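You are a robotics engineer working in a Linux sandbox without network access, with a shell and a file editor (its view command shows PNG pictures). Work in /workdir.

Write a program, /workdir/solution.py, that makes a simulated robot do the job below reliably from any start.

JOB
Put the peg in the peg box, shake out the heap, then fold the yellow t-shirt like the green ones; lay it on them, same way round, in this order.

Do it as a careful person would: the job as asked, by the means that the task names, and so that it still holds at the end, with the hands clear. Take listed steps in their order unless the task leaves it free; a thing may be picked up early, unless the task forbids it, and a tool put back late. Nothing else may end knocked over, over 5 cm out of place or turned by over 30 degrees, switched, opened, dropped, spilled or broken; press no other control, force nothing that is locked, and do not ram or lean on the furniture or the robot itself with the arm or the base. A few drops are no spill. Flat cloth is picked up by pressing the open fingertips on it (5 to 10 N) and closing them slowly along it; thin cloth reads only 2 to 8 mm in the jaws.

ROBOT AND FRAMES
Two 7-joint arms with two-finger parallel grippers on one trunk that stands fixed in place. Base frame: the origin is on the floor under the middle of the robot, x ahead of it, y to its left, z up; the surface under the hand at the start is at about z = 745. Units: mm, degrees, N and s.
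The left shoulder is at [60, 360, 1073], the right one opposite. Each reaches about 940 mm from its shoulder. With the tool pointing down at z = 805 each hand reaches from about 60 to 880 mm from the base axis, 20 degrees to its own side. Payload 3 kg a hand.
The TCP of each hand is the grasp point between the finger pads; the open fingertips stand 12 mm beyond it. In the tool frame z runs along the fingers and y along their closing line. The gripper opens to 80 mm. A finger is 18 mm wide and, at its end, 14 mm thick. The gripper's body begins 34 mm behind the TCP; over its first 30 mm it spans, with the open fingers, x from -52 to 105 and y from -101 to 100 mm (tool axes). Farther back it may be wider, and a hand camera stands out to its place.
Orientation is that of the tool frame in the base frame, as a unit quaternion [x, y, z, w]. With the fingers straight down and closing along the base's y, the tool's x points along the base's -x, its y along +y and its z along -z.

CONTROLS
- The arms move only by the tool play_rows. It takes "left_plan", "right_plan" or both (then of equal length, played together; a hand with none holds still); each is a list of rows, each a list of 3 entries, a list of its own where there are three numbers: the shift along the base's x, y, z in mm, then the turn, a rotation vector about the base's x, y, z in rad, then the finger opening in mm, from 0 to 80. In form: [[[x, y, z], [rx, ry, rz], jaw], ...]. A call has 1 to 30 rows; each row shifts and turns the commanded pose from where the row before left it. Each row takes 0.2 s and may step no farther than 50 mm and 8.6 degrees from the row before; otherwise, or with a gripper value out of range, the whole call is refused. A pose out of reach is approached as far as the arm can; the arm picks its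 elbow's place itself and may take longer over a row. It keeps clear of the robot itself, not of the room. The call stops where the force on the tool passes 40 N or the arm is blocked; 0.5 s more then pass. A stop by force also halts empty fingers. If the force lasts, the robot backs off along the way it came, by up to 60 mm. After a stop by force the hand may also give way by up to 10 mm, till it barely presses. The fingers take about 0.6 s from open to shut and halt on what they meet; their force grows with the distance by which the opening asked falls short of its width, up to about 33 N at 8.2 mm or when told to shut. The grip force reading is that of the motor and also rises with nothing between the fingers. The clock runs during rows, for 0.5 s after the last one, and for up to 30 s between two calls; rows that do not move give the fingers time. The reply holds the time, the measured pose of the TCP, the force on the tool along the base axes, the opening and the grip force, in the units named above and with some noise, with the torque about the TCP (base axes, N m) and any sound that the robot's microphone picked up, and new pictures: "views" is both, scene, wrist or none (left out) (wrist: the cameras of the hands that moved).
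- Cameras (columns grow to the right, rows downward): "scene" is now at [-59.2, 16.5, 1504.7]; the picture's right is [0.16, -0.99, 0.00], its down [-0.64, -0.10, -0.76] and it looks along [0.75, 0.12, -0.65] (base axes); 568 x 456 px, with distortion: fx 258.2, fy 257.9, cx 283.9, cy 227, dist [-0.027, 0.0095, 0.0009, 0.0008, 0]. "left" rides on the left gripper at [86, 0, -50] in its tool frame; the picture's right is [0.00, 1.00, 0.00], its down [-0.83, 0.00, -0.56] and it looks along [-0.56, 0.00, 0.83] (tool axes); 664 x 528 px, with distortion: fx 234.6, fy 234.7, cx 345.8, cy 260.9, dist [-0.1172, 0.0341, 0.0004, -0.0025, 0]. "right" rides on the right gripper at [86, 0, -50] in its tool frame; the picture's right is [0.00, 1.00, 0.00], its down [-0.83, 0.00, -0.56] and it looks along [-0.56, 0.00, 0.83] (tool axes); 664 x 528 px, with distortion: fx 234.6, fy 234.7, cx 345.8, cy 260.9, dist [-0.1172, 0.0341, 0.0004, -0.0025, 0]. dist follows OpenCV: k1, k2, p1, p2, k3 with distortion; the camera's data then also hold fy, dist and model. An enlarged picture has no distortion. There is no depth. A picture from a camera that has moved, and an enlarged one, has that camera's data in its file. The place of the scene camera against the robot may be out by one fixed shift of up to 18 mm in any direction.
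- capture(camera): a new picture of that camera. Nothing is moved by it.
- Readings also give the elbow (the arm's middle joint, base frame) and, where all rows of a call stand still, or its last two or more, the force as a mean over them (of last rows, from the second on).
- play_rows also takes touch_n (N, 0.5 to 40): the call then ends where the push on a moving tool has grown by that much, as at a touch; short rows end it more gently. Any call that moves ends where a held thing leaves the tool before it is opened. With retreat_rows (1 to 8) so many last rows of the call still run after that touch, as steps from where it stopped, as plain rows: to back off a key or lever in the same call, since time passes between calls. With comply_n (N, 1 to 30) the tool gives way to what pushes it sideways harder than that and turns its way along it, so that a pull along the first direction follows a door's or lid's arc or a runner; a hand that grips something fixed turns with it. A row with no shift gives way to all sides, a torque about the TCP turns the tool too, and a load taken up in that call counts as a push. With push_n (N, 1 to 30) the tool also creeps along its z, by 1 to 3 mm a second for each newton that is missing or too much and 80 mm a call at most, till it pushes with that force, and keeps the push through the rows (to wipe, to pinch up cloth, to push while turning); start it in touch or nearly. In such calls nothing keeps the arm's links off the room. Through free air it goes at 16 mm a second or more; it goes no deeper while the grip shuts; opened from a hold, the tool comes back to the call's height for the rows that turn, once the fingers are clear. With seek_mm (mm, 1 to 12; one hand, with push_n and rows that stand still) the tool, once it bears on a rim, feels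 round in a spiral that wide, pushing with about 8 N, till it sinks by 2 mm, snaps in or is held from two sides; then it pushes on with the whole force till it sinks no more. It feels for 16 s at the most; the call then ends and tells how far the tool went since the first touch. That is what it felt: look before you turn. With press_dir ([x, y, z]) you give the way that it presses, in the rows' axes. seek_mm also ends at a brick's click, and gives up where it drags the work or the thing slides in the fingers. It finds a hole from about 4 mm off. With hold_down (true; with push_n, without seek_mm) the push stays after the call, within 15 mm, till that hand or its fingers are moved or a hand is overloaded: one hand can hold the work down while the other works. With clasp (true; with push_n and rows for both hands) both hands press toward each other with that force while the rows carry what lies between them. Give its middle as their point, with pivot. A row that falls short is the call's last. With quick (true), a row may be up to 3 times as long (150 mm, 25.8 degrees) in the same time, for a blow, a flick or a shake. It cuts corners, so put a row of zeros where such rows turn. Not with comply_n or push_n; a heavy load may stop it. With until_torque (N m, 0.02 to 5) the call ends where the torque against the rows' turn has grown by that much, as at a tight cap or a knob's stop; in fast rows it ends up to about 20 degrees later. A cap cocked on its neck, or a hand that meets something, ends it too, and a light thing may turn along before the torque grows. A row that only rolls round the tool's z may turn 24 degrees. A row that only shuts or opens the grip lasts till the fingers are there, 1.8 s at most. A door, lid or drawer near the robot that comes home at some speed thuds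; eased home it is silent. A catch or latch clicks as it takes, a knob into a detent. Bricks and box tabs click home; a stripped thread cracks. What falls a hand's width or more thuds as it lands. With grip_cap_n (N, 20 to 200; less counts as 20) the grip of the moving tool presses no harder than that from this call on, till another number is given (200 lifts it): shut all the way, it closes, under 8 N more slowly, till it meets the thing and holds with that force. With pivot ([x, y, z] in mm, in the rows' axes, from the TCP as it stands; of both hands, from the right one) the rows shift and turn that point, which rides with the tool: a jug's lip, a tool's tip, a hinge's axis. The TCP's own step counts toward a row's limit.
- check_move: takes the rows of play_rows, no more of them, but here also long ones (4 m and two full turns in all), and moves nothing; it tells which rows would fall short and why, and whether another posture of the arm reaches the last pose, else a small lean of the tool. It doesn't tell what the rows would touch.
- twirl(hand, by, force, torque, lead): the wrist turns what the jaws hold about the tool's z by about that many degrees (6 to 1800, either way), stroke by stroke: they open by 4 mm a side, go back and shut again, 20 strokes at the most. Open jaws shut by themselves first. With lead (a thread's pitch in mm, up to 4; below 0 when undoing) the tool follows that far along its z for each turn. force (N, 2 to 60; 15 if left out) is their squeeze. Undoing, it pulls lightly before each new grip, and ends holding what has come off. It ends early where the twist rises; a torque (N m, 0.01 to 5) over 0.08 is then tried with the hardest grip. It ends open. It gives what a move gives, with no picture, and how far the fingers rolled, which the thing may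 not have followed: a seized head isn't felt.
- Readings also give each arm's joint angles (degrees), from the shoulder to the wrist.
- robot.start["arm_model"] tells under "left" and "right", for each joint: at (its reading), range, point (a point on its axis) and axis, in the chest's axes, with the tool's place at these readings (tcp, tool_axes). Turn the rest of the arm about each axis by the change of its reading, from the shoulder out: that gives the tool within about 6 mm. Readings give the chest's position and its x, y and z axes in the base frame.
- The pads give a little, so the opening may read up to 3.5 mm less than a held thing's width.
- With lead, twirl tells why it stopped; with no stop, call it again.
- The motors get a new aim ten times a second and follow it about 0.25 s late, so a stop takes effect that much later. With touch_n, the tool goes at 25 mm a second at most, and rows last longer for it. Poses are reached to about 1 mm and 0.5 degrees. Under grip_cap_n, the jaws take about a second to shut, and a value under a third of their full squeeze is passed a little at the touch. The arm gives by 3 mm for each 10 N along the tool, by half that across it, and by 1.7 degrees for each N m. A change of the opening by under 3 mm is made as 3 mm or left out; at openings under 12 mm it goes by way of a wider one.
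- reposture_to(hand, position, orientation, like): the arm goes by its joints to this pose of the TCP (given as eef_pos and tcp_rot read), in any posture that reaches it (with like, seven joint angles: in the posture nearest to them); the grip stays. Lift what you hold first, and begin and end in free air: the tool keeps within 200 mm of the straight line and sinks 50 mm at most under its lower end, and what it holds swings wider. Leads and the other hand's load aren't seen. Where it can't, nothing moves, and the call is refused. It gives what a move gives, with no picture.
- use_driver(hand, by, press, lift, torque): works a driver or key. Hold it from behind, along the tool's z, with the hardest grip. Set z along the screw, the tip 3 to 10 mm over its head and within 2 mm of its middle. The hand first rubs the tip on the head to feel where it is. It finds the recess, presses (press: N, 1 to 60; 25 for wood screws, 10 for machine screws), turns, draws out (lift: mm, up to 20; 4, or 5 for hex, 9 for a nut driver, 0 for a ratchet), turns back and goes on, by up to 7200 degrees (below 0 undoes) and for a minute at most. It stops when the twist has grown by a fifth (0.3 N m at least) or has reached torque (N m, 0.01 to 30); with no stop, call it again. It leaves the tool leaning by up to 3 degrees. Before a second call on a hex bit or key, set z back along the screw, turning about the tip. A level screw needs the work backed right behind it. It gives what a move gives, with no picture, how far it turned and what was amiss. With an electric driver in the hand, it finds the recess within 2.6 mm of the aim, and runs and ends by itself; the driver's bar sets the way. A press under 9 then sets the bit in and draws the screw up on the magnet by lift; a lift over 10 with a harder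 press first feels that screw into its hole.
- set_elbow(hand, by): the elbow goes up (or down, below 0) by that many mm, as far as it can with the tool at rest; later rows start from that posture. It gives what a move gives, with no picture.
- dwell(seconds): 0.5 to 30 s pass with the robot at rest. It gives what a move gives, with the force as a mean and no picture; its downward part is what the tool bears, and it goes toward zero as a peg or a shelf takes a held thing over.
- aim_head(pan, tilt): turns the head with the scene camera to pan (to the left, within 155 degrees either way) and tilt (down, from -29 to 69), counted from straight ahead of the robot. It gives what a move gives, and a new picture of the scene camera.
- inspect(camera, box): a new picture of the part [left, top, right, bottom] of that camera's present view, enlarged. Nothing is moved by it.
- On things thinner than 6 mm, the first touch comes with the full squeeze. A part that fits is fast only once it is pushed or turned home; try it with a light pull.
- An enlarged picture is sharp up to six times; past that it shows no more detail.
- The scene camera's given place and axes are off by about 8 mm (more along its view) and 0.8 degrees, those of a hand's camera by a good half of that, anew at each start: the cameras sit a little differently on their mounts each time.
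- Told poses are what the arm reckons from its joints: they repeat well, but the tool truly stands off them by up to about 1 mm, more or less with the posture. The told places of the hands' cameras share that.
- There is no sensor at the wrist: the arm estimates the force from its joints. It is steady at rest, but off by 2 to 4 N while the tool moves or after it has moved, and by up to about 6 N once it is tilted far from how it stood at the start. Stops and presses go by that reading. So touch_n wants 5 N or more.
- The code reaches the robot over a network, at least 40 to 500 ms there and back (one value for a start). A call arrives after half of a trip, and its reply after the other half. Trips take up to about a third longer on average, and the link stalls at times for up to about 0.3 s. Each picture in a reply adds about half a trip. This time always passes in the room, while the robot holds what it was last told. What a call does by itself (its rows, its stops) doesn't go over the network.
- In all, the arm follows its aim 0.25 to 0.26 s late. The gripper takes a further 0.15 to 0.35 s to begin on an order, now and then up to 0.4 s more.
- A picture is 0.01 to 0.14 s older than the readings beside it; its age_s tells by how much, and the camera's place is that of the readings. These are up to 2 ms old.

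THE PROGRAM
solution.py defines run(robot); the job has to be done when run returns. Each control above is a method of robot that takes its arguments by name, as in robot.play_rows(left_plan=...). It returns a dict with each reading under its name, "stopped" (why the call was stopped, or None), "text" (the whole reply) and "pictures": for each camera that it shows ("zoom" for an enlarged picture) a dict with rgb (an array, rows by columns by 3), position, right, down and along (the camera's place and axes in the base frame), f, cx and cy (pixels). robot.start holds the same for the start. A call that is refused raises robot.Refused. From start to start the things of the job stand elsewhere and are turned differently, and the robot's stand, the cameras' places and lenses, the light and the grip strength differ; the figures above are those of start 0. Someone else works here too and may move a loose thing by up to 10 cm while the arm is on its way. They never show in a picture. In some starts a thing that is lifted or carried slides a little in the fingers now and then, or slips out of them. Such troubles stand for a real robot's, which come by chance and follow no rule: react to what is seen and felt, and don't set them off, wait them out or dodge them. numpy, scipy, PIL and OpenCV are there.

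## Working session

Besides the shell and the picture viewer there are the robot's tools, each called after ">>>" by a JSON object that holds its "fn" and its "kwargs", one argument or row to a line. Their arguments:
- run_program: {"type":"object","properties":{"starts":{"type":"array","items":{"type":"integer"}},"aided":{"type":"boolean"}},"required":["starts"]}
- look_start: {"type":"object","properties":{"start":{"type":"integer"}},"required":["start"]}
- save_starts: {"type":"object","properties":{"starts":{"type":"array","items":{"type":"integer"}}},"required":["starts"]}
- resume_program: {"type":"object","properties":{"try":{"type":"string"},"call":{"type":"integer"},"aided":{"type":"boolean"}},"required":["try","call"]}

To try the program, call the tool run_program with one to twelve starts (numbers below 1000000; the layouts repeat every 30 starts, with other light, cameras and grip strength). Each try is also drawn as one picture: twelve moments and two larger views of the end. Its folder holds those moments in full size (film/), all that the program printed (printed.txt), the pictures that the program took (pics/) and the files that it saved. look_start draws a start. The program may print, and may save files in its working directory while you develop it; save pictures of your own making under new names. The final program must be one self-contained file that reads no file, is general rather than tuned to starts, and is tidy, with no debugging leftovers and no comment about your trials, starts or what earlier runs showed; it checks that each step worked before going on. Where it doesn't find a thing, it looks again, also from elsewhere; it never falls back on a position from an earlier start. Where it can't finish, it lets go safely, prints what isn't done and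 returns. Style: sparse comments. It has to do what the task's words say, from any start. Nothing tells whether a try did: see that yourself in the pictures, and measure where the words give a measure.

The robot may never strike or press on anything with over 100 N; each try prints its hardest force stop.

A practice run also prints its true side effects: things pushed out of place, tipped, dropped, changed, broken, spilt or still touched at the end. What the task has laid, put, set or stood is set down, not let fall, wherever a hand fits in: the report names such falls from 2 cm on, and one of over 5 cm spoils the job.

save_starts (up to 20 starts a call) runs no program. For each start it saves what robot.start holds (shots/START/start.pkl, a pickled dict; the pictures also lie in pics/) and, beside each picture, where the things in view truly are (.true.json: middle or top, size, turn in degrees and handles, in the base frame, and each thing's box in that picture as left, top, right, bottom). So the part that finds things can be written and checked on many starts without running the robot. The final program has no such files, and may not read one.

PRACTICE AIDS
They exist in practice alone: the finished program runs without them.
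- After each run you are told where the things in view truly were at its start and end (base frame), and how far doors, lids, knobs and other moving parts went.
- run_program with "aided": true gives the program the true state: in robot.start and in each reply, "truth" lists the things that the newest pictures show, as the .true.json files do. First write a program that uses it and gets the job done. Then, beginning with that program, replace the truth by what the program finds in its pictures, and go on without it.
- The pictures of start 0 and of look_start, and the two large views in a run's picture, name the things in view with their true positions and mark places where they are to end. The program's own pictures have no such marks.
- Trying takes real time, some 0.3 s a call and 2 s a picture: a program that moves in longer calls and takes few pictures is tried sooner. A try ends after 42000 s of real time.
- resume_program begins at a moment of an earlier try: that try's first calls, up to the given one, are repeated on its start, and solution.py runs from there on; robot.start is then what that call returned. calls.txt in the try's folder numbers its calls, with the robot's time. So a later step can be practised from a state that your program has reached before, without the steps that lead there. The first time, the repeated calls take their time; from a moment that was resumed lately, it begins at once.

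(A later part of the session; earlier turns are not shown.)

```bash
cd /workdir; cat dev/p4_cloth.py; cat dev/p5_fold.py; cat dev/e6.py
```

```text
PILE_TOP, BOX_TOP = TABLE + 42, TABLE + 57


class Area:
    """The free part of the table, and where the collar is to lie for folding."""

    def __init__(self, near, right, box, pile):
        self.near, self.box = near, box
        self.left = min(box.pts[:, 1].min(), pile.pts[:, 1].min() - 10, right + 720)
        self.middle = np.array([590, (right + self.left) / 2])
        self.collar = np.array([max(near + 22, 315), min(self.left - 278, -55)])

    def roll(self, xy):
        """The lean that lifts the left hand's camera over the peg box when its fingertips are at xy."""
        return float(np.interp(np.linalg.norm(self.box.pts - xy - (0, 90), axis=1).min(), [45, 90], [9, 0]))


def rest(hand):
    return pose_at(hand, (520, 390 * SIDE[hand]), TABLE + 290, -45 * SIDE[hand])


def view_cloth(arms, about, z=TABLE + 4, height=470):
    """Look down on the shirt with both hands empty."""
    for shift in ((0, 0), (80, -160), (-100, 320), (0, 200), (0, -360)):
        first = [{h: arms.raised(h, TABLE + 110) for h in HANDS}]
        also = {"left": rest("left"), "jaw": dict.fromkeys(HANDS, 80)}
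        about = np.add(about, shift)
        cloth = Cloth(arms.look("right", about, height, first=first, also=also), about, z)
        arrived = arms.arrived
        if not arrived:
            arms.move({h: shifted(arms.pose(h), (0, 80 * SIDE[h]), 30) for h in HANDS})
        arms.tidy()
        if arrived and cloth.area > 8000:
            return cloth
    raise Stuck("the yellow t-shirt can't be seen")


def pinch_pose(arms, hand, xy, yaw, lean, opening):
    """Fingertips just over the surface. At the limits of its reach the hand leans less as asked, or turns."""
    z = arms.floor(xy) + (0.7 if arms.misses == 0 else -0.3)
    for turn in sorted(range(-200, 201, 10), key=lambda a: min(abs(a), abs(abs(a) - 180) + 35)):
        if abs(yaw + turn - mid_yaw(hand, xy)) < 155:
            turned = Frame((0, 0), 90 + nearest(turn, 0, 180)).at(*lean)
            for share in (1, 0.5, 0):
                pose = tips_at(hand, xy, z, yaw + turn, share * turned, opening, level=True)
                if dist(arms.feasible(hand, pose), pose) < 0.1:
                    return pose
    return None


def pinch(arms, spots, opening=40):
    """Press the open fingertips on the cloth and shut them slowly; spots gives each hand its xy, yaw and lean."""
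    low = {h: pinch_pose(arms, h, *spot, opening) for h, spot in spots.items()}
    held = False
    if all(pose is not None for pose in low.values()):
        def at(z):
            return {h: shifted(pose, z=z) for h, pose in low.items()}

        up = {h: arms.raised(h, TABLE + 90) for h in spots}
        if arms.move({**up, "jaw": dict.fromkeys(spots, opening)}, at(70), {**at(16), "speed": 30}):
            tilt = min(abs(rotation(pose).as_matrix()[2, 1]) for pose in low.values())
            shut = [{**at(-k * round(0.3 * tilt * opening)), "jaw": dict.fromkeys(spots, (1 - k) * opening)} for k in TUNE["shut"]]
            arms.move({**at(0), "speed": 9}, *shut, {"wait": 2})
            held = not arms.last["stopped"] and all(arms.holds(h) for h in spots)
    arms.misses = 0 if held else arms.misses + 1
    return held


def let_go(arms, onward, opening=40, sweep=18, rise=8):
    """Open the hands and draw them up and on, each along its own direction."""
    away = {h: shifted(arms.pose(h), sweep * np.asarray(way), rise) for h, way in onward.items()}
    clear = {h: shifted(away[h], 10 * np.asarray(way), 70) for h, way in onward.items()}
    arms.move({"jaw": dict.fromkeys(onward, opening)}, away, clear, speed=40)


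def put_down(arms, onward=(0, 0), opening=36):
    """Lower whatever cloth is still held high, and let go."""
    high = [h for h in HANDS if arms.holds(h) and arms.pose(h)[2] > PILE_TOP + 40]
    if high:
        arms.move({h: pose_at(h, arms.pose(h), PILE_TOP + 30, arms.pose(h)[3]) for h in high}, speed=45)
    busy = [h for h in HANDS if arms.jaw[h] == 0 or arms.pose(h)[2] < TABLE + 60]
    if busy:
        let_go(arms, dict.fromkeys(busy, onward), opening)


def shake(poses, times=2):
    low = {h: shifted(p, z=-70) for h, p in poses.items()}
    return [{**low, "speed": 140}, {**poses, "speed": 140}] * times


def lifted(arms, hands, by):
    return {h: shifted(arms.pose(h), z=by) for h in hands}


def spots_abreast(points, pitch=0, area=None):
    """Both hands side by side, closing across the line between them; pitch leans their tips away from the robot."""
    frame = Frame((0, 0), heading(points["left"] - points["right"]) - 90)
    spots = {}
    for hand, xy in points.items():
        across, ahead = frame.local(xy - SHOULDER[hand][:2])
        far = np.interp(math.hypot(across, ahead), [420, 560], [0, 1])
        # Close to its shoulder a hand leans well only within its arm's plane; farther out the wrists keep apart.
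        roll = (1 - far) * pitch * np.clip(across / max(ahead, 1), -1, 1)
        close, lift = dist(*points.values()) < 200, area.roll(points["left"]) if area else 0
        roll += close * far * 3 - lift if hand == "left" else -close * (far * 9 + lift / 3)
        spots[hand] = xy, frame.angle - 90 * SIDE[hand], roll * frame.u + pitch * frame.v
    return spots


def abreast(frame, v, z, gap, pitch=0):
    spots = spots_abreast({h: frame.at(-SIDE[h] * gap / 2, v) for h in HANDS}, pitch)
    return {h: tips_at(h, xy, z, yaw, lean) for h, (xy, yaw, lean) in spots.items()}


def span(arms):
    return dist(*(pose[:3] + rotation(pose).apply([0, 0, TIP]) for pose in map(arms.pose, HANDS)))


def pinch_end(arms, area, frame, u, v):
    """Take the cloth at two points that lie left and right of a frame's middle."""
    right, left = sorted((frame.at(s * u, v - 4 * min(arms.misses, 3)) for s in (1, -1)), key=lambda p: p[1])
    return pinch(arms, spots_abreast({"left": left, "right": right}, 0, area))


def tip_spot(arms, hand, cloth, score):
    tip, inward = cloth.tip(score)
    yaw = easy_yaw(hand, tip, heading(inward), 360)
    return tip + (14 + 14 * min(arms.misses, 3)) * inward, yaw, (0, 0)


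def trail(arms, hand, start, end, yaw, also=None):
    """Shake what the hand holds, then trail it over the table so that its lowest tip lies last."""
    top = {hand: pose_at(hand, start, start[2], yaw)}
    arms.move({**lifted(arms, [hand], 150), **(also or {})}, top, *shake(top), {hand: pose_at(hand, end, end[2], yaw), "speed": 65})
    return arms.arrived and arms.holds(hand)


def open_heap(arms, area, cloth):
    """Take the heap by its top and shake it out."""
    top = cloth.pts[np.argmax(cloth.depth(cloth.pts) - cloth.away(cloth.pts.mean(0)))]
    x, y = area.near + 300, max(area.left - 170, -90)
    for z in (70, 45, 25):
        over = {"right": pose_at("right", top, TABLE + 155, 90), "jaw": {"right": 50}}
        arms.move(over, {"right": pose_at("right", top, TABLE + z, 90), "speed": 40}, {"jaw": {"right": 0}})
        if arms.holds("right"):
            arms.misses = 0
            break
    held = arms.holds("right") or pinch(arms, {"right": (top, 90, (0, 0))})
    shaken = held and trail(arms, "right", (x, y, TABLE + 470), (x, y - 400, TABLE + 40), -55)
    put_down(arms)
    return shaken


def spread(arms, area):
    """Shake the cloth between both hands and lay it down away from the robot."""
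    frame, gap = Frame((max(400, area.near + 60), max(area.middle[1], area.collar[1] - 30)), 0), span(arms)
    high = abreast(frame, 0, TABLE + 385, gap)
    arms.move(lifted(arms, HANDS, 90), high, *shake(high, 3), abreast(frame, 0, TABLE + 305, gap),
              {**abreast(frame, 330, TABLE + 20, gap), "speed": 60})
    put_down(arms, (1, 0))


def draw_out(arms, area, cloth, hand, score):
    """Hang the cloth from a tip, take its lowest tip with the other hand and spread it between the two."""
    other, side = OTHER[hand], SIDE[hand]
    x, y = within(hand, np.array([area.near + 260, max(area.middle[1] - side * 230, -330)]), 840)
    start, end = np.array([x, y, TABLE + 540]), np.array([max(area.near + 170, 420), y + side * 560, TABLE + 95])
    aside = pose_at(other, (470, min(side * y - 330, -390) * side), TABLE + 260, 45 * side)
    spot = tip_spot(arms, hand, cloth, score)
    arms.move({hand: pose_at(hand, spot[0], TABLE + 140, easy_yaw(hand, spot[0], spot[1])), other: aside})
    if not (pinch(arms, {hand: spot}) and trail(arms, hand, start, end, -80 * side)):
        return False
    about = (start + 0.25 * (end - start))[:2]
    for _ in range(3):
        first = [{other: arms.raised(other, TABLE + 110), "jaw": {other: 80}}]
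        cloth = Cloth(arms.look(other, about, 380, 80 * side, first), about)
        if cloth.area > 5000:
            score = cloth.away(end[:2]) * (side * (end[1] - cloth.pts[:, 1]) > 0)
            if pinch(arms, {other: tip_spot(arms, other, cloth, score)}):
                spread(arms, area)
                return True
    return False


def spread_by_tips(arms, area, cloth, hand):
    """Spread it anew between the tip that this hand held and the tip that hung lowest."""
    x, y = cloth.pts.T
    score = {hand: SIDE[hand] * y + 0.3 * x, OTHER[hand]: -0.5 * SIDE[hand] * y - x}
    if not pinch(arms, {h: tip_spot(arms, h, cloth, score[h]) for h in HANDS}):
        return False
    spread(arms, area)
    return True


def spread_by_hem(arms, area, hem):
    """Shake the shirt upside down, which frees its shoulders, and lay those down nearest to the robot."""
    if not pinch_end(arms, area, hem, HALF - 20, -10):
        return False
    frame, gap = Frame((max(370, area.near + 50), area.collar[1]), 0), span(arms)
    high = abreast(frame, 120, TABLE + LENGTH + 100, gap)
    arms.move(lifted(arms, HANDS, 150), high, *shake(high, 3), abreast(frame, 0, TABLE + LENGTH + 10, gap),
              {**abreast(frame, 440, TABLE + 50, gap), "speed": 55})
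    put_down(arms, (1, 0))
    return True


def lay_flat(arms, area, collar):
    """Take the shirt by its shoulders, shake it and lay it down, collar toward the robot."""
    if not pinch_end(arms, area, collar, HALF, top_edge(HALF) - 8):
        return False
    gap, drop = span(arms), LENGTH + top_edge(HALF) - 10
    frame = Frame(area.collar + (LENGTH - drop, 0), 0)
    high = abreast(frame, drop - 40, TABLE + drop + 100, gap)
    if arms.move(lifted(arms, HANDS, 150), high, *shake(high, 3)):
        arms.move(abreast(frame, min(drop + 95, 850 - frame.origin[0]), TABLE + drop + 45, gap), {"wait": 1},
                  abreast(frame, 50, TABLE + 28, gap), {**abreast(frame, 0, TABLE + 8, gap), "speed": 30}, speed=48)
    put_down(arms, (-1, 0))
    return True


def sleeve_tip(cloth, frame, side):
    u, v = frame.local(cloth.pts)
    return cloth.tip(side * u - 0.3 * np.abs(v + 90))[0]


def flatten(arms, area, cloth):
    """Shake the shirt out till it lies flat and face down, collar toward the robot. Gives its outline and frame."""
    hand, done = "left", [None]
    for _ in range(18):
        (collar, collar_misfit), (hem, hem_misfit) = find_collar(cloth), find_hem(cloth)
        slack = 4.8 if cloth.area > 115000 else 3.3 if cloth.area > 76000 else 0
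        has_collar = collar_misfit < slack and abs(collar.v[0]) > 0.5 and arms.misses < 3
        has_hem = hem_misfit < 6 and abs(hem.v[0]) > 0.5 and arms.misses < 5
        note(arms, "state", done[-1], cloth.area, cloth.printed, collar_misfit, hem_misfit, arms.misses)
        if has_collar and done[-1] == "shoulders" and not cloth.printed:
            frame, misfit = fit_shirt(cloth, collar)
            sleeves = [abs(frame.local(sleeve_tip(cloth, frame, s))[0]) for s in (1, -1)]
            note(arms, "flat", frame.origin, frame.angle, misfit, sleeves)
            if misfit < 7 and min(sleeves) > HALF + 12 and dist(frame.origin, area.collar) < 45 and frame.v[0] < -0.99:
                return cloth, Frame(frame.origin, nearest(frame.angle, 180))
        x, y = cloth.pts.T
        if cloth.printed and cloth.area > 115000 and (has_collar and collar.v[0] < 0 or has_hem and hem.v[0] > 0):
            # Bringing its left sleeve to the right turns it over.
            hand = "right"
            step = draw_out(arms, area, cloth, hand, y - 0.3 * x) and "tip"
        elif has_collar and done[-2:] != ["shoulders"] * 2:
            step = lay_flat(arms, area, collar) and "shoulders"
        elif has_hem and done[-2:] != ["hem"] * 2:
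            step = spread_by_hem(arms, area, hem) and "hem"
        elif done[-1] == "tip" and cloth.area > 70000 and arms.misses < 5:
            step = spread_by_tips(arms, area, cloth, hand) and "tips"
        else:
            hand = "left"
            score = cloth.away(cloth.pts.mean(0) - (0, 160)) * (arms.floor(cloth.pts, 30) < BOX_TOP)
            if dist(cloth.tip(score)[0], SHOULDER[hand][:2]) < 860 and arms.misses < 3:
                step = draw_out(arms, area, cloth, hand, score) and "tip"
            else:
                step = open_heap(arms, area, cloth) and "heap"
        done += [step] if step else []
        put_down(arms)
        cloth = view_cloth(arms, area.collar + (LENGTH / 2 if step == "shoulders" else 260, 0))
    raise Stuck("the t-shirt won't lie flat")


def fold_side(arms, cloth, frame, side, half, pull):
    """Fold one side in along a line that far from the middle, after pulling the shirt toward that side.
    The left hand takes the sleeve, the right one the end of the hem."""
    out, yaw, inset = side * frame.u, frame.angle - 180, 4 * min(arms.misses, 3)
    waist = frame.at(0, 35 - LENGTH)
    spot = {"left": sleeve_tip(cloth, frame, side) - (12 + 2 * inset) * out - 6 * frame.v,
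            "right": waist + (cloth.edge(waist, out) - 6 - inset) * out}
    spots = {h: (spot[h], yaw, (0, 0)) for h in HANDS}
    # A finger that closes outward takes the cloth from farther in.
    gathered = {"left": 20 if side > 0 else 37, "right": 19}
    radius = {h: (spot[h] - frame.origin) @ out - half - gathered[h] for h in HANDS}
    if side < 0:
        spots["left"] = spot["left"] - 4 * out, yaw - 60, 12 * toward(yaw - 60)
        arms.move({"left": pose_at("left", frame.at(60, -105), TABLE + 130, yaw - 60),
                   "right": pose_at("right", spot["right"], TABLE + 100, yaw)})
    if not pinch(arms, spots):
        return False
    yaws = {h: arms.pose(h)[3] for h in HANDS}

    def on_arc(hand, angle, lean=0):
        c, s = toward(angle)
        xy = spot[hand] + (pull + radius[hand] * (c - 1)) * out
        return tips_at(hand, xy, TABLE + 3 + 0.8 * radius[hand] * s + angle / 16, yaws[hand], lean * out)

    steps = [{"left": on_arc("left", a, 30 - a / 12) if side < 0 else on_arc("left", min(a, 140), -min(a / 6, 24)), "right": on_arc("right", a)}
             for a in (50, 80, 110, 140, 162, 180)]
    if pull:
        steps[:1] = [{h: shifted(on_arc(h, 25 if h == "left" else 55), by * out) for h in HANDS} for by in (-pull, 18)]
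    arms.move(*steps, speed=45)
    if side > 0 and arms.arrived:
        let_go(arms, {"right": -out}, 30)
        arms.move({"right": pose_at("right", (540, arms.pose("right")[1] - 400), TABLE + 240, yaw), "speed": 110},
                  {"left": on_arc("left", 160, 5), "speed": 45}, {"left": on_arc("left", 180, 20), "speed": 45})
    if TUNE["sweep"] and arms.arrived:
        let_go(arms, {h: -out for h in HANDS if arms.jaw[h] == 0}, 22, 48, 3)
    put_down(arms, -out)
    return True


def fold_length(arms, area, cloth, frame):
    """Fold the shoulders over onto the hem."""
    ahead, gap = Frame(frame.origin, frame.angle - 180), 140
    start = 11 + 3 * min(arms.misses, 3) - top_edge(gap / 2)
    if not pinch(arms, spots_abreast({h: ahead.at(-SIDE[h] * gap / 2, start) for h in HANDS}, 5)):
        return False
    gap += 4
    # Lifting the shoulders draws the hem nearer, to where both hands can take it later.
    reach = min(SHOULDER[h][0] + math.sqrt(728 ** 2 - (ahead.at(-SIDE[h] * gap / 2, LENGTH)[1] - SHOULDER[h][1]) ** 2) for h in HANDS)
    slide = np.clip(ahead.at(0, LENGTH)[0] - reach, 0, 120)
    hem = LENGTH - slide
    rise = abreast(ahead, start + max(0, 40 - 2 * slide), TABLE + max(90, 55 + 1.27 * slide), gap)
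    if arms.move(abreast(ahead, start, TABLE + 20, gap, 5), rise, abreast(ahead, hem - 280, TABLE + 150, gap),
                 abreast(ahead, hem - 170, TABLE + 165, gap), speed=45, views="wrist"):
        seen = Cloth(arms.picture("right"), ahead.at(0, hem))
        found = hem - 100 + np.median([seen.edge(ahead.at(u, hem - 100), ahead.v) for u in (-60, -30, 0, 30, 60)])
        note(arms, "hem", slide, hem, found)
        hem = found if abs(found - hem) < 70 else hem
        arms.move(*(abreast(ahead, hem + v, TABLE + z, gap, pitch)
                    for v, z, pitch in ((-110, 135, -4), (-58, 90, -8), (-35, 50, -11), (-28, 20, -13))), speed=45)
    put_down(arms, ahead.v)
    return True


def fold(arms, area, cloth, frame, pile):
    """Fold the flat shirt to the pile's size. Gives its outline, and whether each fold came out straight."""
    half, excess, done = pile.width / 2, 0, []
    # The left hand must reach the right sleeve afterwards.
    short = dist(frame.at(-235, -105), SHOULDER["left"][:2]) - 815
    pull = min(short, area.left - 183 - frame.origin[1], 120)
    while len(done) < 2:
        side = -1 if done else 1
        pull = pull if side > 0 and pull > 15 else 0
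        if fold_side(arms, cloth, frame, side, half - excess / 2, pull):
            done.append(side)
            frame = Frame(frame.at(side * 8 + pull, 0), frame.angle)
        put_down(arms)
        cloth = view_cloth(arms, frame.at(0, -LENGTH / 2))
        frame, misfit = fit_shirt(cloth, frame, done)
        creases = np.array([cloth.edge(frame.at(0, v), s * frame.u) for s in done for v in (-60, -130, -210, -300, -400)])
        note(arms, "folded", done, pull, frame.origin, frame.angle, misfit, creases)
        if misfit > 10 or (np.abs(creases - half - 4) > 19).any() or arms.misses > 3:
            return cloth, False
        excess = creases.mean() - half - 4 if done else 0
    while arms.misses < 4:
        folded = fold_length(arms, area, cloth, frame)
        put_down(arms)
        cloth = view_cloth(arms, frame.at(0, -0.6 * LENGTH), TABLE + (10 if folded else 4))
        if folded:
            return cloth, True
        frame, _ = fit_shirt(cloth, frame, done)
    return cloth, False


def view_pile(arms, about):
    for shift in ((0, 0), (0, 0), (60, -120), (0, 240), (-150, -120)):
        about = np.add(about, shift)
        pile = find_pile(arms.look("left", about, 400, also={"right": rest("right"), "jaw": {"left": 80}}))
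        if pile and pile.whole and pile.mark is not None:
            arms.obstacles["pile"] = pile, PILE_TOP
            return pile
        about = pile.centre if pile else about
    raise Stuck("the green t-shirts can't be seen")


def is_neat(packet, pile):
    return (packet.cloth.printed and packet.stray < 15
            and -18 < packet.width - pile.width < 27 and -18 < packet.length - pile.length < 27)


def carry(arms, area, packet, there):
    """Take the folded shirt by its collar end, let it hang, and lay it down from its fold on, with its middle there."""
    here, gap, opening = packet.frame, 140, 58
    lines = {h: here.at(-SIDE[h] * gap / 2, 0) for h in HANDS}
    grip = np.mean([packet.cloth.edge(lines[h], here.v) for h in HANDS]) - 24 - 3 * min(arms.misses, 3)
    if not pinch(arms, spots_abreast({h: lines[h] + grip * here.v for h in HANDS}, -10, area), opening):
        put_down(arms)
        return False
    note(arms, "grip")
    gap += 4
    drop, end = grip + packet.length / 2 - 16, grip - 9
    low, top = arms.floor(here.origin), arms.floor(there.origin)
    if arms.move(abreast(here, grip - 20, low + 90, gap), abreast(here, grip - 110, low + drop + 10, gap),
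                 abreast(here, grip - 130, PILE_TOP + drop + 60, gap), speed=45):
        note(arms, "lifted")
        way = ((1.05, 1.0), (0.75, 0.85), (0.45, 0.6), (0.2, 0.3), (0.07, 0.1), (0, 0))
        arms.move(abreast(there, end - drop - 10, PILE_TOP + drop + 50, gap), {"wait": 1},
                  *(abreast(there, end - back * drop, top + 12 + up * drop, gap) for back, up in way), speed=45)
    put_down(arms, there.v, opening)
    return True


def stack(arms, area, cloth, pile):
    """Lay the folded shirt on the pile. Gives its outline, and whether it lies there neatly."""
    packet = Packet(cloth)
    home = packet.frame
    for _ in range(5):
        note(arms, "packet", packet.frame.origin, packet.frame.angle, packet.width, packet.length, packet.stray, cloth.printed)
        if not is_neat(packet, pile):
            break
        pile = view_pile(arms, pile.centre)
        if carry(arms, area, packet, pile.frame()):
            first = [{h: arms.raised(h, PILE_TOP + 120) for h in HANDS}]
            pic = arms.look("left", pile.centre, 400, first=first, also={"right": rest("right"), "jaw": dict.fromkeys(HANDS, 80)})
            cloth = Cloth(pic, pile.centre, PILE_TOP + 10)
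            if cloth.area > 8000:
                packet = Packet(cloth)
                u, v = pile.frame().local(cloth.pts)
                beyond = np.r_[u.max(), -u.min(), v.max(), -v.min()] - np.repeat([pile.width, pile.length], 2) / 2
                note(arms, "stacked", pile.frame().local(packet.frame.origin), packet.frame.angle - pile.frame().angle, packet.width, packet.length, packet.stray, beyond)
                bare = pile.covers(cloth.plan.points(ndi.binary_opening(cloth.plan.green())), 110).sum() * cloth.plan.cell ** 2
                note(arms, "bare", bare)
                if is_neat(packet, pile) and np.abs(beyond - 2).max() < 21 and bare < 7000:
                    return cloth, True
                arms.tidy()
                if pile.covers(packet.frame.origin, 60) and not (is_neat(packet, pile) and carry(arms, area, packet, home)):
                    break
        cloth = view_cloth(arms, home.origin, TABLE + 10)
        packet = Packet(cloth)
    return cloth, False


def do_job(arms, todo):
    pics = {camera: arms.picture(camera) for camera in (*HANDS, "scene")}
    box = find_box(pics["left"]) or find_box(pics["scene"])
    box = stow_peg(arms, box.centre if box else arms.pose("left")[:2])
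    arms.obstacles["box"] = box, BOX_TOP
    todo.pop(0)

    pile = find_pile(arms.picture("left")) or find_pile(pics["scene"])
    pile = view_pile(arms, pile.centre if pile else box.centre)
    area = Area(table_corner(arms.picture("left"), pics["scene"])[0], table_corner(pics["right"], pics["scene"])[1], box, pile)
    note(arms, "area", area.near, area.left, area.middle, area.collar, pile.centre, pile.width, pile.length)
    heap = Cloth(arms.picture("right"), area.middle + (120, -80), TABLE + 40)
    for _ in range(4):
        heap = view_cloth(arms, heap.pts.mean(0) if heap.area > 5000 else area.middle, TABLE + 25, 380)
        if open_heap(arms, area, heap):
            break
    cloth = view_cloth(arms, area.middle)
    for _ in range(4):
        cloth, frame = flatten(arms, area, cloth)
        del todo[:-2]
        cloth, folded = fold(arms, area, cloth, frame, pile)
        if folded:
            cloth, stacked = stack(arms, area, cloth, pile)
            if stacked:
                todo.clear()
                return
        note(arms, "again")
    raise Stuck("the t-shirt doesn't come out neat")


def run(robot):
    arms = Arms(robot)
    todo = ["put the peg in its box", "shake out the heap", "fold the t-shirt", "lay it on the green ones"]
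    try:
        do_job(arms, todo)
    except (Stuck, robot.Refused) as reason:
        put_down(arms)
        print(f"Not done: {', '.join(todo)} ({reason}).")

TUNE = {}; ARMS = []
def note(arms, what, *values):
    ARMS[:] = [arms]
    log("NOTE", what, *[np.round(v, 1).tolist() if not isinstance(v, (str, bool, np.bool_, type(None))) else v for v in values])
    if what == "lifted":
        arms.robot.inspect(camera="scene", box=[150, 60, 510, 400])
    if arms.last["t"] > LIMIT.get(what, 900) or what in ("state", "again") and time.time() - T0 > REAL:
        raise Stuck("time cap " + what)

LIMIT = {"state": 190, "again": 0}; REAL = 5000
real_pinch_pose = pinch_pose
def pinch_pose(arms, hand, xy, yaw, lean, opening):
    p = real_pinch_pose(arms, hand, xy, yaw, lean, opening)
    log("   PP", hand[0], np.round(xy), round(yaw), np.round(lean), "->", None if p is None else (round(float(p[2]), 1), round(p[3] - yaw), np.round(p[4:]).astype(int).tolist()))
    return p
job = run
def run(robot):
    R = Spy(robot)
    k = int(robot.start["pictures"]["scene"]["rgb"].sum())
    TUNE.update(shut=(0.5, 1) if k % 3 else (0.25, 0.5, 0.75, 1), sweep=k // 3 % 2); log("NOTE tune", TUNE)
    job(R)
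    for A in ARMS:
        c = A.obstacles["pile"][0].centre
        A.move({"left": rest("left") + [0, 200, 100, 0, 0, 0]})
        A.move({"right": pose_at("right", c + (0, -210), TABLE + 90, 90, (0, 15))}, views="wrist")
    R.inspect(camera="scene", box=[100, 120, 460, 420])
```

View /workdir/out/b.png

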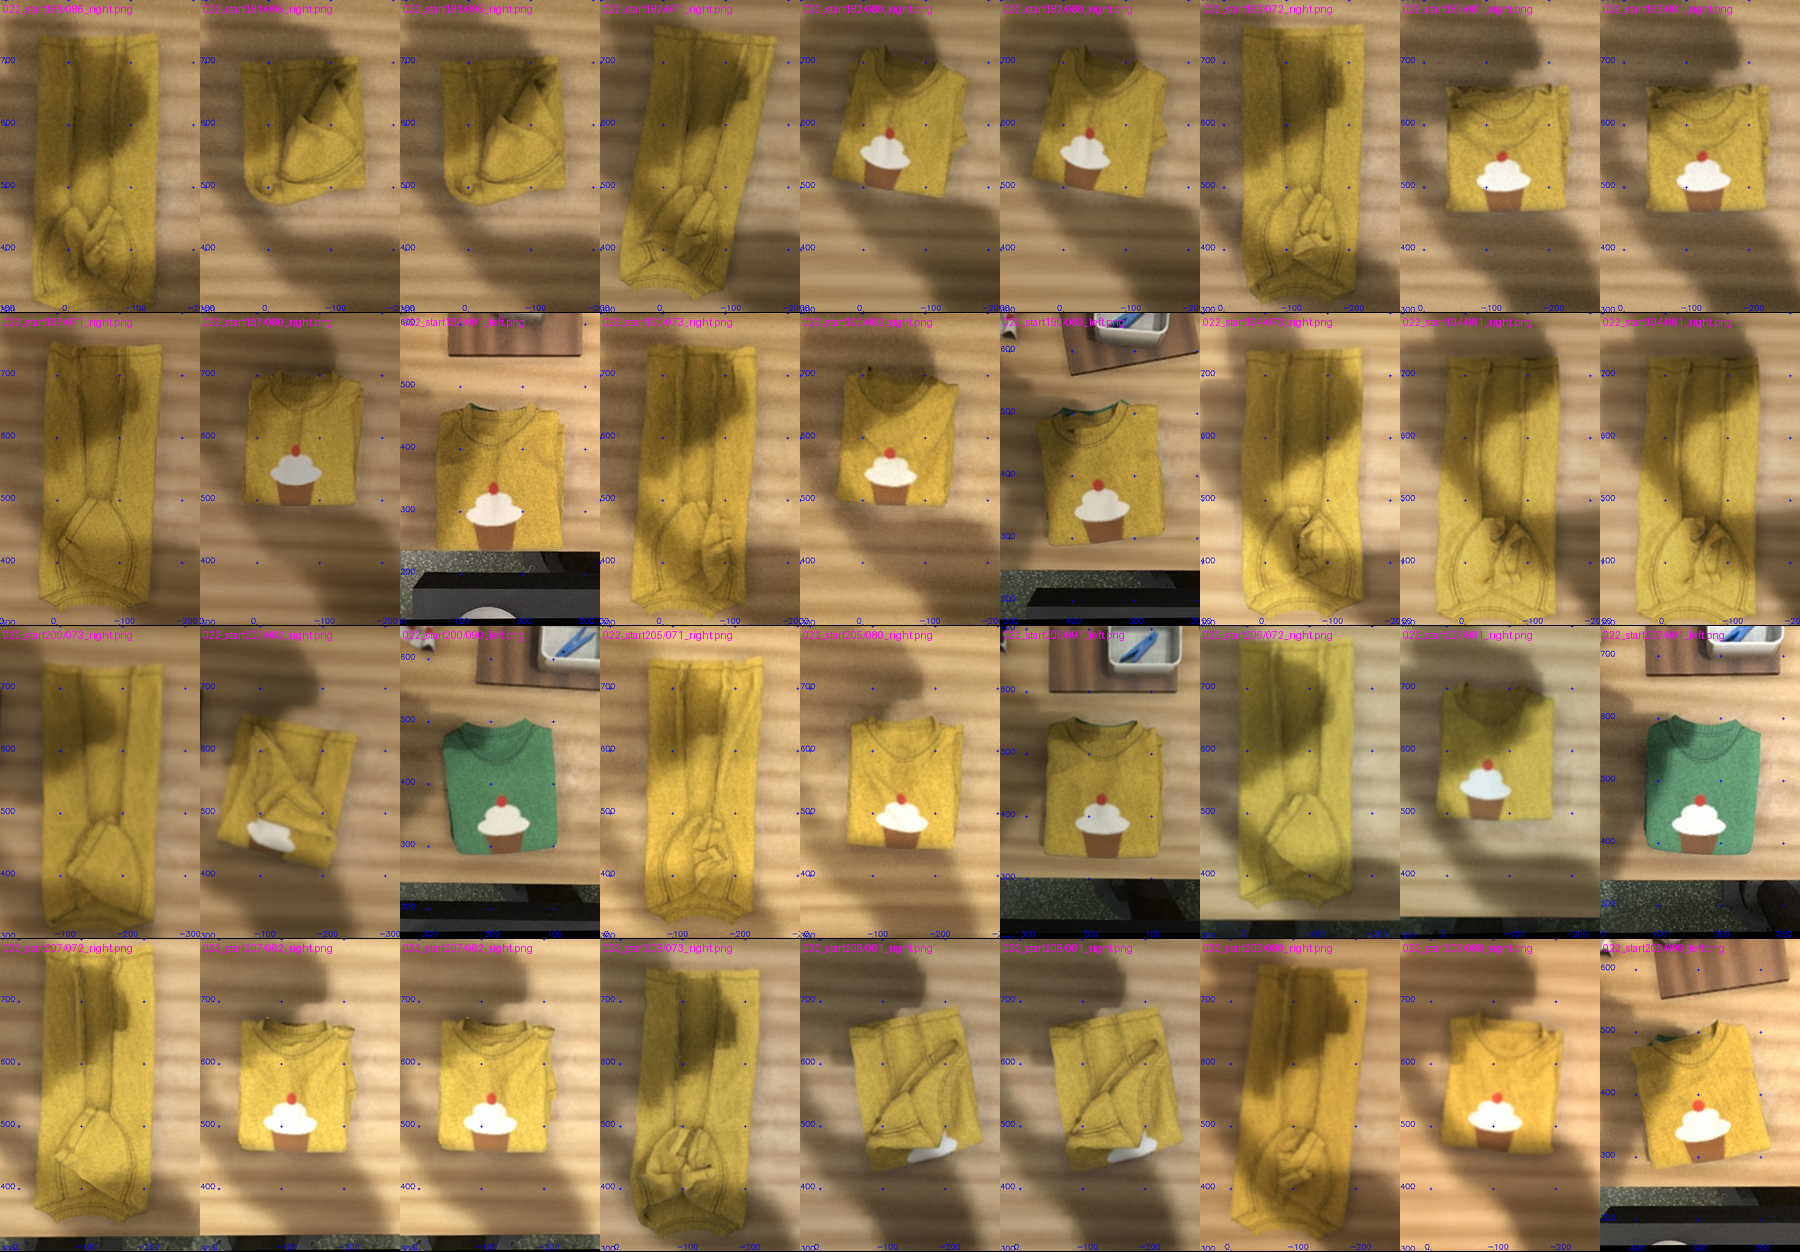

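```bash
cd /workdir; cat dev/p1_arms.py; cat dev/dbg.py; cat dev/v3.py; cat dev/v1.py; cat dev/lg.sh
```

```text
import math
import numpy as np
import cv2
from scipy import ndimage as ndi
from scipy.optimize import least_squares
from scipy.spatial.transform import Rotation as Rot

HANDS = ("left", "right")
SIDE = {"left": 1, "right": -1}
OTHER = {"left": "right", "right": "left"}
SHOULDER = {h: np.array([60.0, 360.0 * SIDE[h], 1073.0]) for h in HANDS}
DOWN = Rot.from_quat([0, 1, 0, 0])
TABLE = 745.0
TIP = 12.0
SWIVEL = {"left": 0, "right": 22}
UNDERSIDE = np.array([[x, y, -33] for x in (-52, -10, 32) for y in range(-100, 101, 25)]
                     + [[x, y, -33] for x in (60, 85, 105) for y in (-25, 0, 25)])


def unit(v):
    v = np.asarray(v, float)
    return v / max(np.linalg.norm(v), 1e-9)


def dist(a, b):
    return float(np.linalg.norm(np.subtract(a, b)))


def heading(v):
    return math.degrees(math.atan2(v[1], v[0]))


def toward(deg):
    return np.array([math.cos(math.radians(deg)), math.sin(math.radians(deg))])


def nearest(angle, to, period=360.0):
    return to + (angle - to + period / 2) % period - period / 2


def rotation(pose):
    """A pose is x, y, z, yaw and the lean of the fingertips toward x and y."""
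    return Rot.from_rotvec(np.radians([pose[5], -pose[4], 0])) * Rot.from_euler("z", pose[3], degrees=True) * DOWN


def stretch_of(hand, pose):
    """Distance from shoulder to wrist; the arm is straight at 719 mm."""
    z = rotation(pose).apply([0, 0, 1])
    d = pose[:3] - 207 * z - SHOULDER[hand]
    return np.linalg.norm(d - 88 * unit(d - (d @ z) * z))


def pose_at(hand, xy, z, yaw, lean=(0, 0), level=False):
    """The pose, leaned outward or inward as the reach requires; level keeps both fingers at one height."""
    pose = np.array([xy[0], xy[1], z, yaw, lean[0], lean[1]], float)
    out = unit(pose[:2] - SHOULDER[hand][:2])
    if level:
        out = toward(nearest(yaw, heading(out), 180))
    for _ in range(40):
        stretch = stretch_of(hand, pose)
        if 228 < stretch < 706 or np.linalg.norm(pose[4:]) > (30 if level else 52):
            break
        pose[4:] += 2 * out * np.sign(stretch - 500)
    return pose


def tips_at(hand, xy, z, yaw, lean=(0, 0), opening=0, level=False):
    """The pose with the fingertips at xy and their lowest edge at height z."""
    pose = pose_at(hand, xy, z + TIP, yaw, lean, level)
    x, y, along = rotation(pose).as_matrix().T
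    pose[:3] = np.r_[xy, z + 9 * abs(x[2]) + (opening / 2 + 14) * abs(y[2])] - TIP * along
    return pose


def within(hand, xy, reach):
    """The point, drawn toward the shoulder where it lies farther off than that."""
    out = xy - SHOULDER[hand][:2]
    return SHOULDER[hand][:2] + min(reach, np.linalg.norm(out)) * unit(out)


def shifted(pose, xy=(0, 0), z=0):
    return pose + np.r_[xy, z, 0, 0, 0]


def mid_yaw(hand, xy):
    """The middle of the wrist's range."""
    return heading(xy[:2] - SHOULDER[hand][:2]) - 45 * SIDE[hand]


def easy_yaw(hand, xy, yaw, period=180):
    return nearest(yaw, mid_yaw(hand, xy), period)


class Stuck(Exception):
    """The job can't go on."""


class Arms:
    def __init__(self, robot):
        self.robot = robot
        self.last = robot.start
        self.jaw = {h: 0.0 if self.last[h + "_finger_force"] > 5 else min(80.0, self.opening(h)) for h in HANDS}
        self.mount = dict.fromkeys(HANDS)
        self.tint = {camera: table_tint(pic) for camera, pic in self.last["pictures"].items()}
        self.arrived = True
        self.obstacles = {}
        self.misses = 0

    def opening(self, hand):
        return self.last[hand + "_opening"]

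    def pose(self, hand):
        p = np.array(self.last[hand + "_eef_pos"], float)
        rot = Rot.from_quat(self.last[hand + "_tcp_rot"])
        z = rot.apply([0, 0, 1])
        lean = unit(z[:2]) * math.degrees(math.acos(np.clip(-z[2], -1, 1)))
        x = Rot.from_rotvec(np.radians([-lean[1], lean[0], 0])).apply(rot.apply([-1, 0, 0]))
        return np.array([*p, easy_yaw(hand, p, heading(x), 360), *lean])

    def picture(self, camera):
        """A picture from the last reply; the place of a hand's camera is corrected."""
        pic = dict(self.last["pictures"][camera], tint=self.tint[camera])
        if camera in HANDS:
            if self.mount[camera] is None and self.opening(camera) > 70:
                self.mount[camera] = mount_error(pic, self.pose(camera), self.opening(camera))
            if self.mount[camera] is not None:
                pic["position"] = pic["position"] + rotation(self.pose(camera)).apply(self.mount[camera])
        return pic

    def look(self, hand, xy, height, yaw=0, first=(), also=None):
        step = {hand: viewpoint(hand, xy, height, yaw), **(also or {})}
        self.move(*first, step, {"wait": 1}, views="wrist")
        return self.picture(hand)

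    def holds(self, hand):
        return self.jaw[hand] == 0 and self.opening(hand) > 0.6

    def tidy(self):
        """Keep the elbows up and a little outward, where the arms pass each other best."""
        for hand, swivel in SWIVEL.items():
            joints = np.array(self.last[hand + "_joint angles"])
            if abs(swivel - joints[2]) > 12:
                like = joints + (swivel - joints[2]) * np.array([-0.85, 0, 1, 0, 0, 0, 0])
                like[4] = 0
                try:
                    self.last = self.robot.reposture_to(hand=hand, position=self.last[hand + "_eef_pos"],
                                                        orientation=self.last[hand + "_tcp_rot"], like=like.tolist())
                except self.robot.Refused:
                    pass

    def raised(self, hand, z):
        pose = self.pose(hand)
        pose[2] = max(pose[2], z)
        return pose

    def floor(self, xy, margin=0):
        """The height of the table, or of what stands on it."""
        z = np.full(np.shape(xy)[:-1], TABLE)
        for rect, top in self.obstacles.values():
            z = np.where(rect.covers(xy, margin), np.maximum(z, top), z)
        return z

    def sunk(self, pose):
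        """By how much the gripper's body or its camera would be too low."""
        pts = pose[:3] + rotation(pose).apply(UNDERSIDE)
        return max(0, (np.maximum(self.floor(pts[:, :2], 10) + 2, TABLE + 9) - pts[:, 2]).max())

    def feasible(self, hand, pose):
        pose = pose_at(hand, pose, pose[2], pose[3], pose[4:])
        return shifted(pose, z=self.sunk(pose))

    def move(self, *steps, speed=80.0, **options):
        """Each step maps hands to poses; it may also hold 'jaw', 'speed' and 'wait'."""
        hands = [h for h in HANDS if any(h in s or h in s.get("jaw", {}) for s in steps)]
        now = {h: self.pose(h) for h in hands}
        plans = {h: [] for h in hands}
        for step in steps:
            self.jaw.update(step.get("jaw", {}))
            goal = {h: self.feasible(h, step[h]) if h in step else now[h] for h in hands}
            v = step.get("speed", speed)
            n = step.get("wait", 1)
            for h in hands:
                d = goal[h] - now[h]
                turn = abs(d[3]) + np.linalg.norm(d[4:]) * 1.5
                n = max(n, math.ceil(np.linalg.norm(d[:3]) / v), math.ceil(turn / (18 if v > 48 else 8)))
            for h in hands:
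                way = list(np.linspace(now[h], goal[h], n + 1))
                if v <= 48:
                    way[1:-1] = [self.feasible(h, pose) for pose in way[1:-1]]
                for a, b in zip(way, way[1:]):
                    turn = (rotation(b) * rotation(a).inv()).as_rotvec()
                    plans[h].append([(b - a)[:3].tolist(), np.round(turn, 9).tolist(), float(self.jaw[h])])
            now = goal
        self.play(plans, **options)
        self.arrived = all(dist(self.pose(h)[:3], now[h][:3]) < 12 for h in hands)
        return self.arrived

    def play(self, plans, views=None, **options):
        n = len(next(iter(plans.values())))
        for i in range(0, n, 30):
            call = {h + "_plan": rows[i:i + 30] for h, rows in plans.items()}
            if any(np.linalg.norm(r[0]) > 49.5 or np.linalg.norm(r[1]) > 0.148 for rows in call.values() for r in rows):
                call["quick"] = True
            if views:
                call["views"] = views
            self.last = self.robot.play_rows(**call, **options)
            if self.last["stopped"] or "out of reach" in self.last["text"]:
                break



import time, traceback
T0 = time.time()
np.set_printoptions(precision=0, suppress=True, linewidth=200)
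def log(*a):
    with open("log.txt", "a") as f:
        print(*a, file=f)
def truth(rep, name):
    return [t for t in rep.get("truth", []) if t["name"] == name]

class Spy:
    def __init__(self, robot):
        self._r = robot; self.start = robot.start; self.Refused = robot.Refused; self.n = 0
        log("T0", T0)
    def __getattr__(self, name):
        def call(**kw):
            self.n += 1
            rep = getattr(self._r, name)(**kw)
            hs = [h for h in HANDS if h + "_plan" in kw]
            who = "/".join(f.name for f in traceback.extract_stack()[-7:-1] if f.name not in ("move", "play", "run", "<module>", "main"))
            s = f"#{self.n} +{time.time()-T0:.0f} t={rep.get('t')} [{who}] {name if name != 'play_rows' else ''} " + " ".join(f"{k}={v}" for k, v in kw.items() if "plan" not in k)
            if hs: s += f" rows={len(kw[hs[0]+'_plan'])}"
            for h in hs if name == "play_rows" else []:
                s += f" | {h[0]} {np.array(rep[h+'_eef_pos'][:2])} {rep[h+'_eef_pos'][2]} o={rep[h+'_opening']} F={np.array(rep[h+'_wrist_force'])} q={[int(v) for v in rep[h+'_joint angles']]}"
            extra = [l for l in rep["text"].split("\n") if not l.startswith(("t:", "left_", "right_", "chest", "head pan", "left joints", "right joints", "pictures", "stops so far")) and l]
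            if extra and name not in ("capture", "inspect"): s += f" TEXT {extra}"
            t = truth(rep, "yellow t-shirt")
            if t:
                s += "\n      T " + str([[int(v) for v in p] for p in t[0]["own_corners"] + [t[0]["neck"]]]) + " " + str({k: v for k, v in t[0].items() if k not in ("name", "own_corners", "neck", "corners", "centre", "box")})
            log(s)
            return rep
        return call

import sys,glob; sys.path.insert(0,'/workdir/dev')
from pv import *
from v1 import rights
# usage: out run starts...: strip, packet, stacked per start
import re
ims=[]
for d in ([f'runs/{sys.argv[2]}_start{s}' for s in sys.argv[3:]] or sorted(glob.glob(f'runs/{sys.argv[2]}_*'))):
    L=open(d+'/log.txt').read()
    if 'NOTE packet' not in L: continue
    k=len(re.findall(r'NOTE (state|folded)',L[:L.index('NOTE packet')]))
    R=rights(d); y=load(R[k])['position'][1]
    ims.append(top(R[k-1],(300,800),(y-160,y+160)))
    ims.append(top(R[k],(300,800),(y-160,y+160),z=755))
    m=re.search(r'NOTE area .*\[([\d.]+), ([\d.]+)\] [\d.]+ [\d.]+\n',L); px,py=float(m[1]),float(m[2])
    F=[f for f in sorted(glob.glob(d+'/pics/*_left.png')) if f>R[k] and abs(json.load(open(f.replace('.png','.json')))['position'][2]-1145)<10]
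    ims.append(top(F[min(1,len(F)-1)],(px-250,px+250),(py-160,py+160),z=790) if F else ims[-1])
sheet(ims,sys.argv[1],9,200)
import sys,glob; sys.path.insert(0,'/workdir/dev')
from pv import *
# usage: out run k-th(right pic, view_cloth) starts...
def rights(d):
    out=[]
    for f in sorted(glob.glob(d+'/pics/*_right.png')):
        p=json.load(open(f.replace('.png','.json')))
        if abs(p['position'][2]-1215)<12 and not f.endswith('000_right.png'): out.append(f)
    return out
import os; SH=int(os.environ.get("SH",0))
if __name__=="__main__":
    run=sys.argv[2]; ks=[int(k) for k in sys.argv[3].split(',')]; cols=int(sys.argv[4]); ims=[]
    for d in ([f'runs/{run}_start{s}' for s in sys.argv[5:]] or sorted(glob.glob(f'runs/{run}_*'))):
        R=rights(d)
        for k in ks:
            if -len(R)<=k<len(R):
                y=load(R[k])['position'][1]
                ims.append(top(R[k],(240,840),(y-330-SH,y+330-SH)))
    sheet(ims,sys.argv[1],cols,1600//cols)
grep -v "^      T" $1 | sed 's/ F=\[[^]]*\]//g; s/quick=True//; s/views=wrist/V/; s/_run_code\///; s/real_run\///; s/\.\([] ]\)/\1/g; s/hand out of reach, approached as far as the arm can//g; s/\[ */[/g' | tr -s ' '
```

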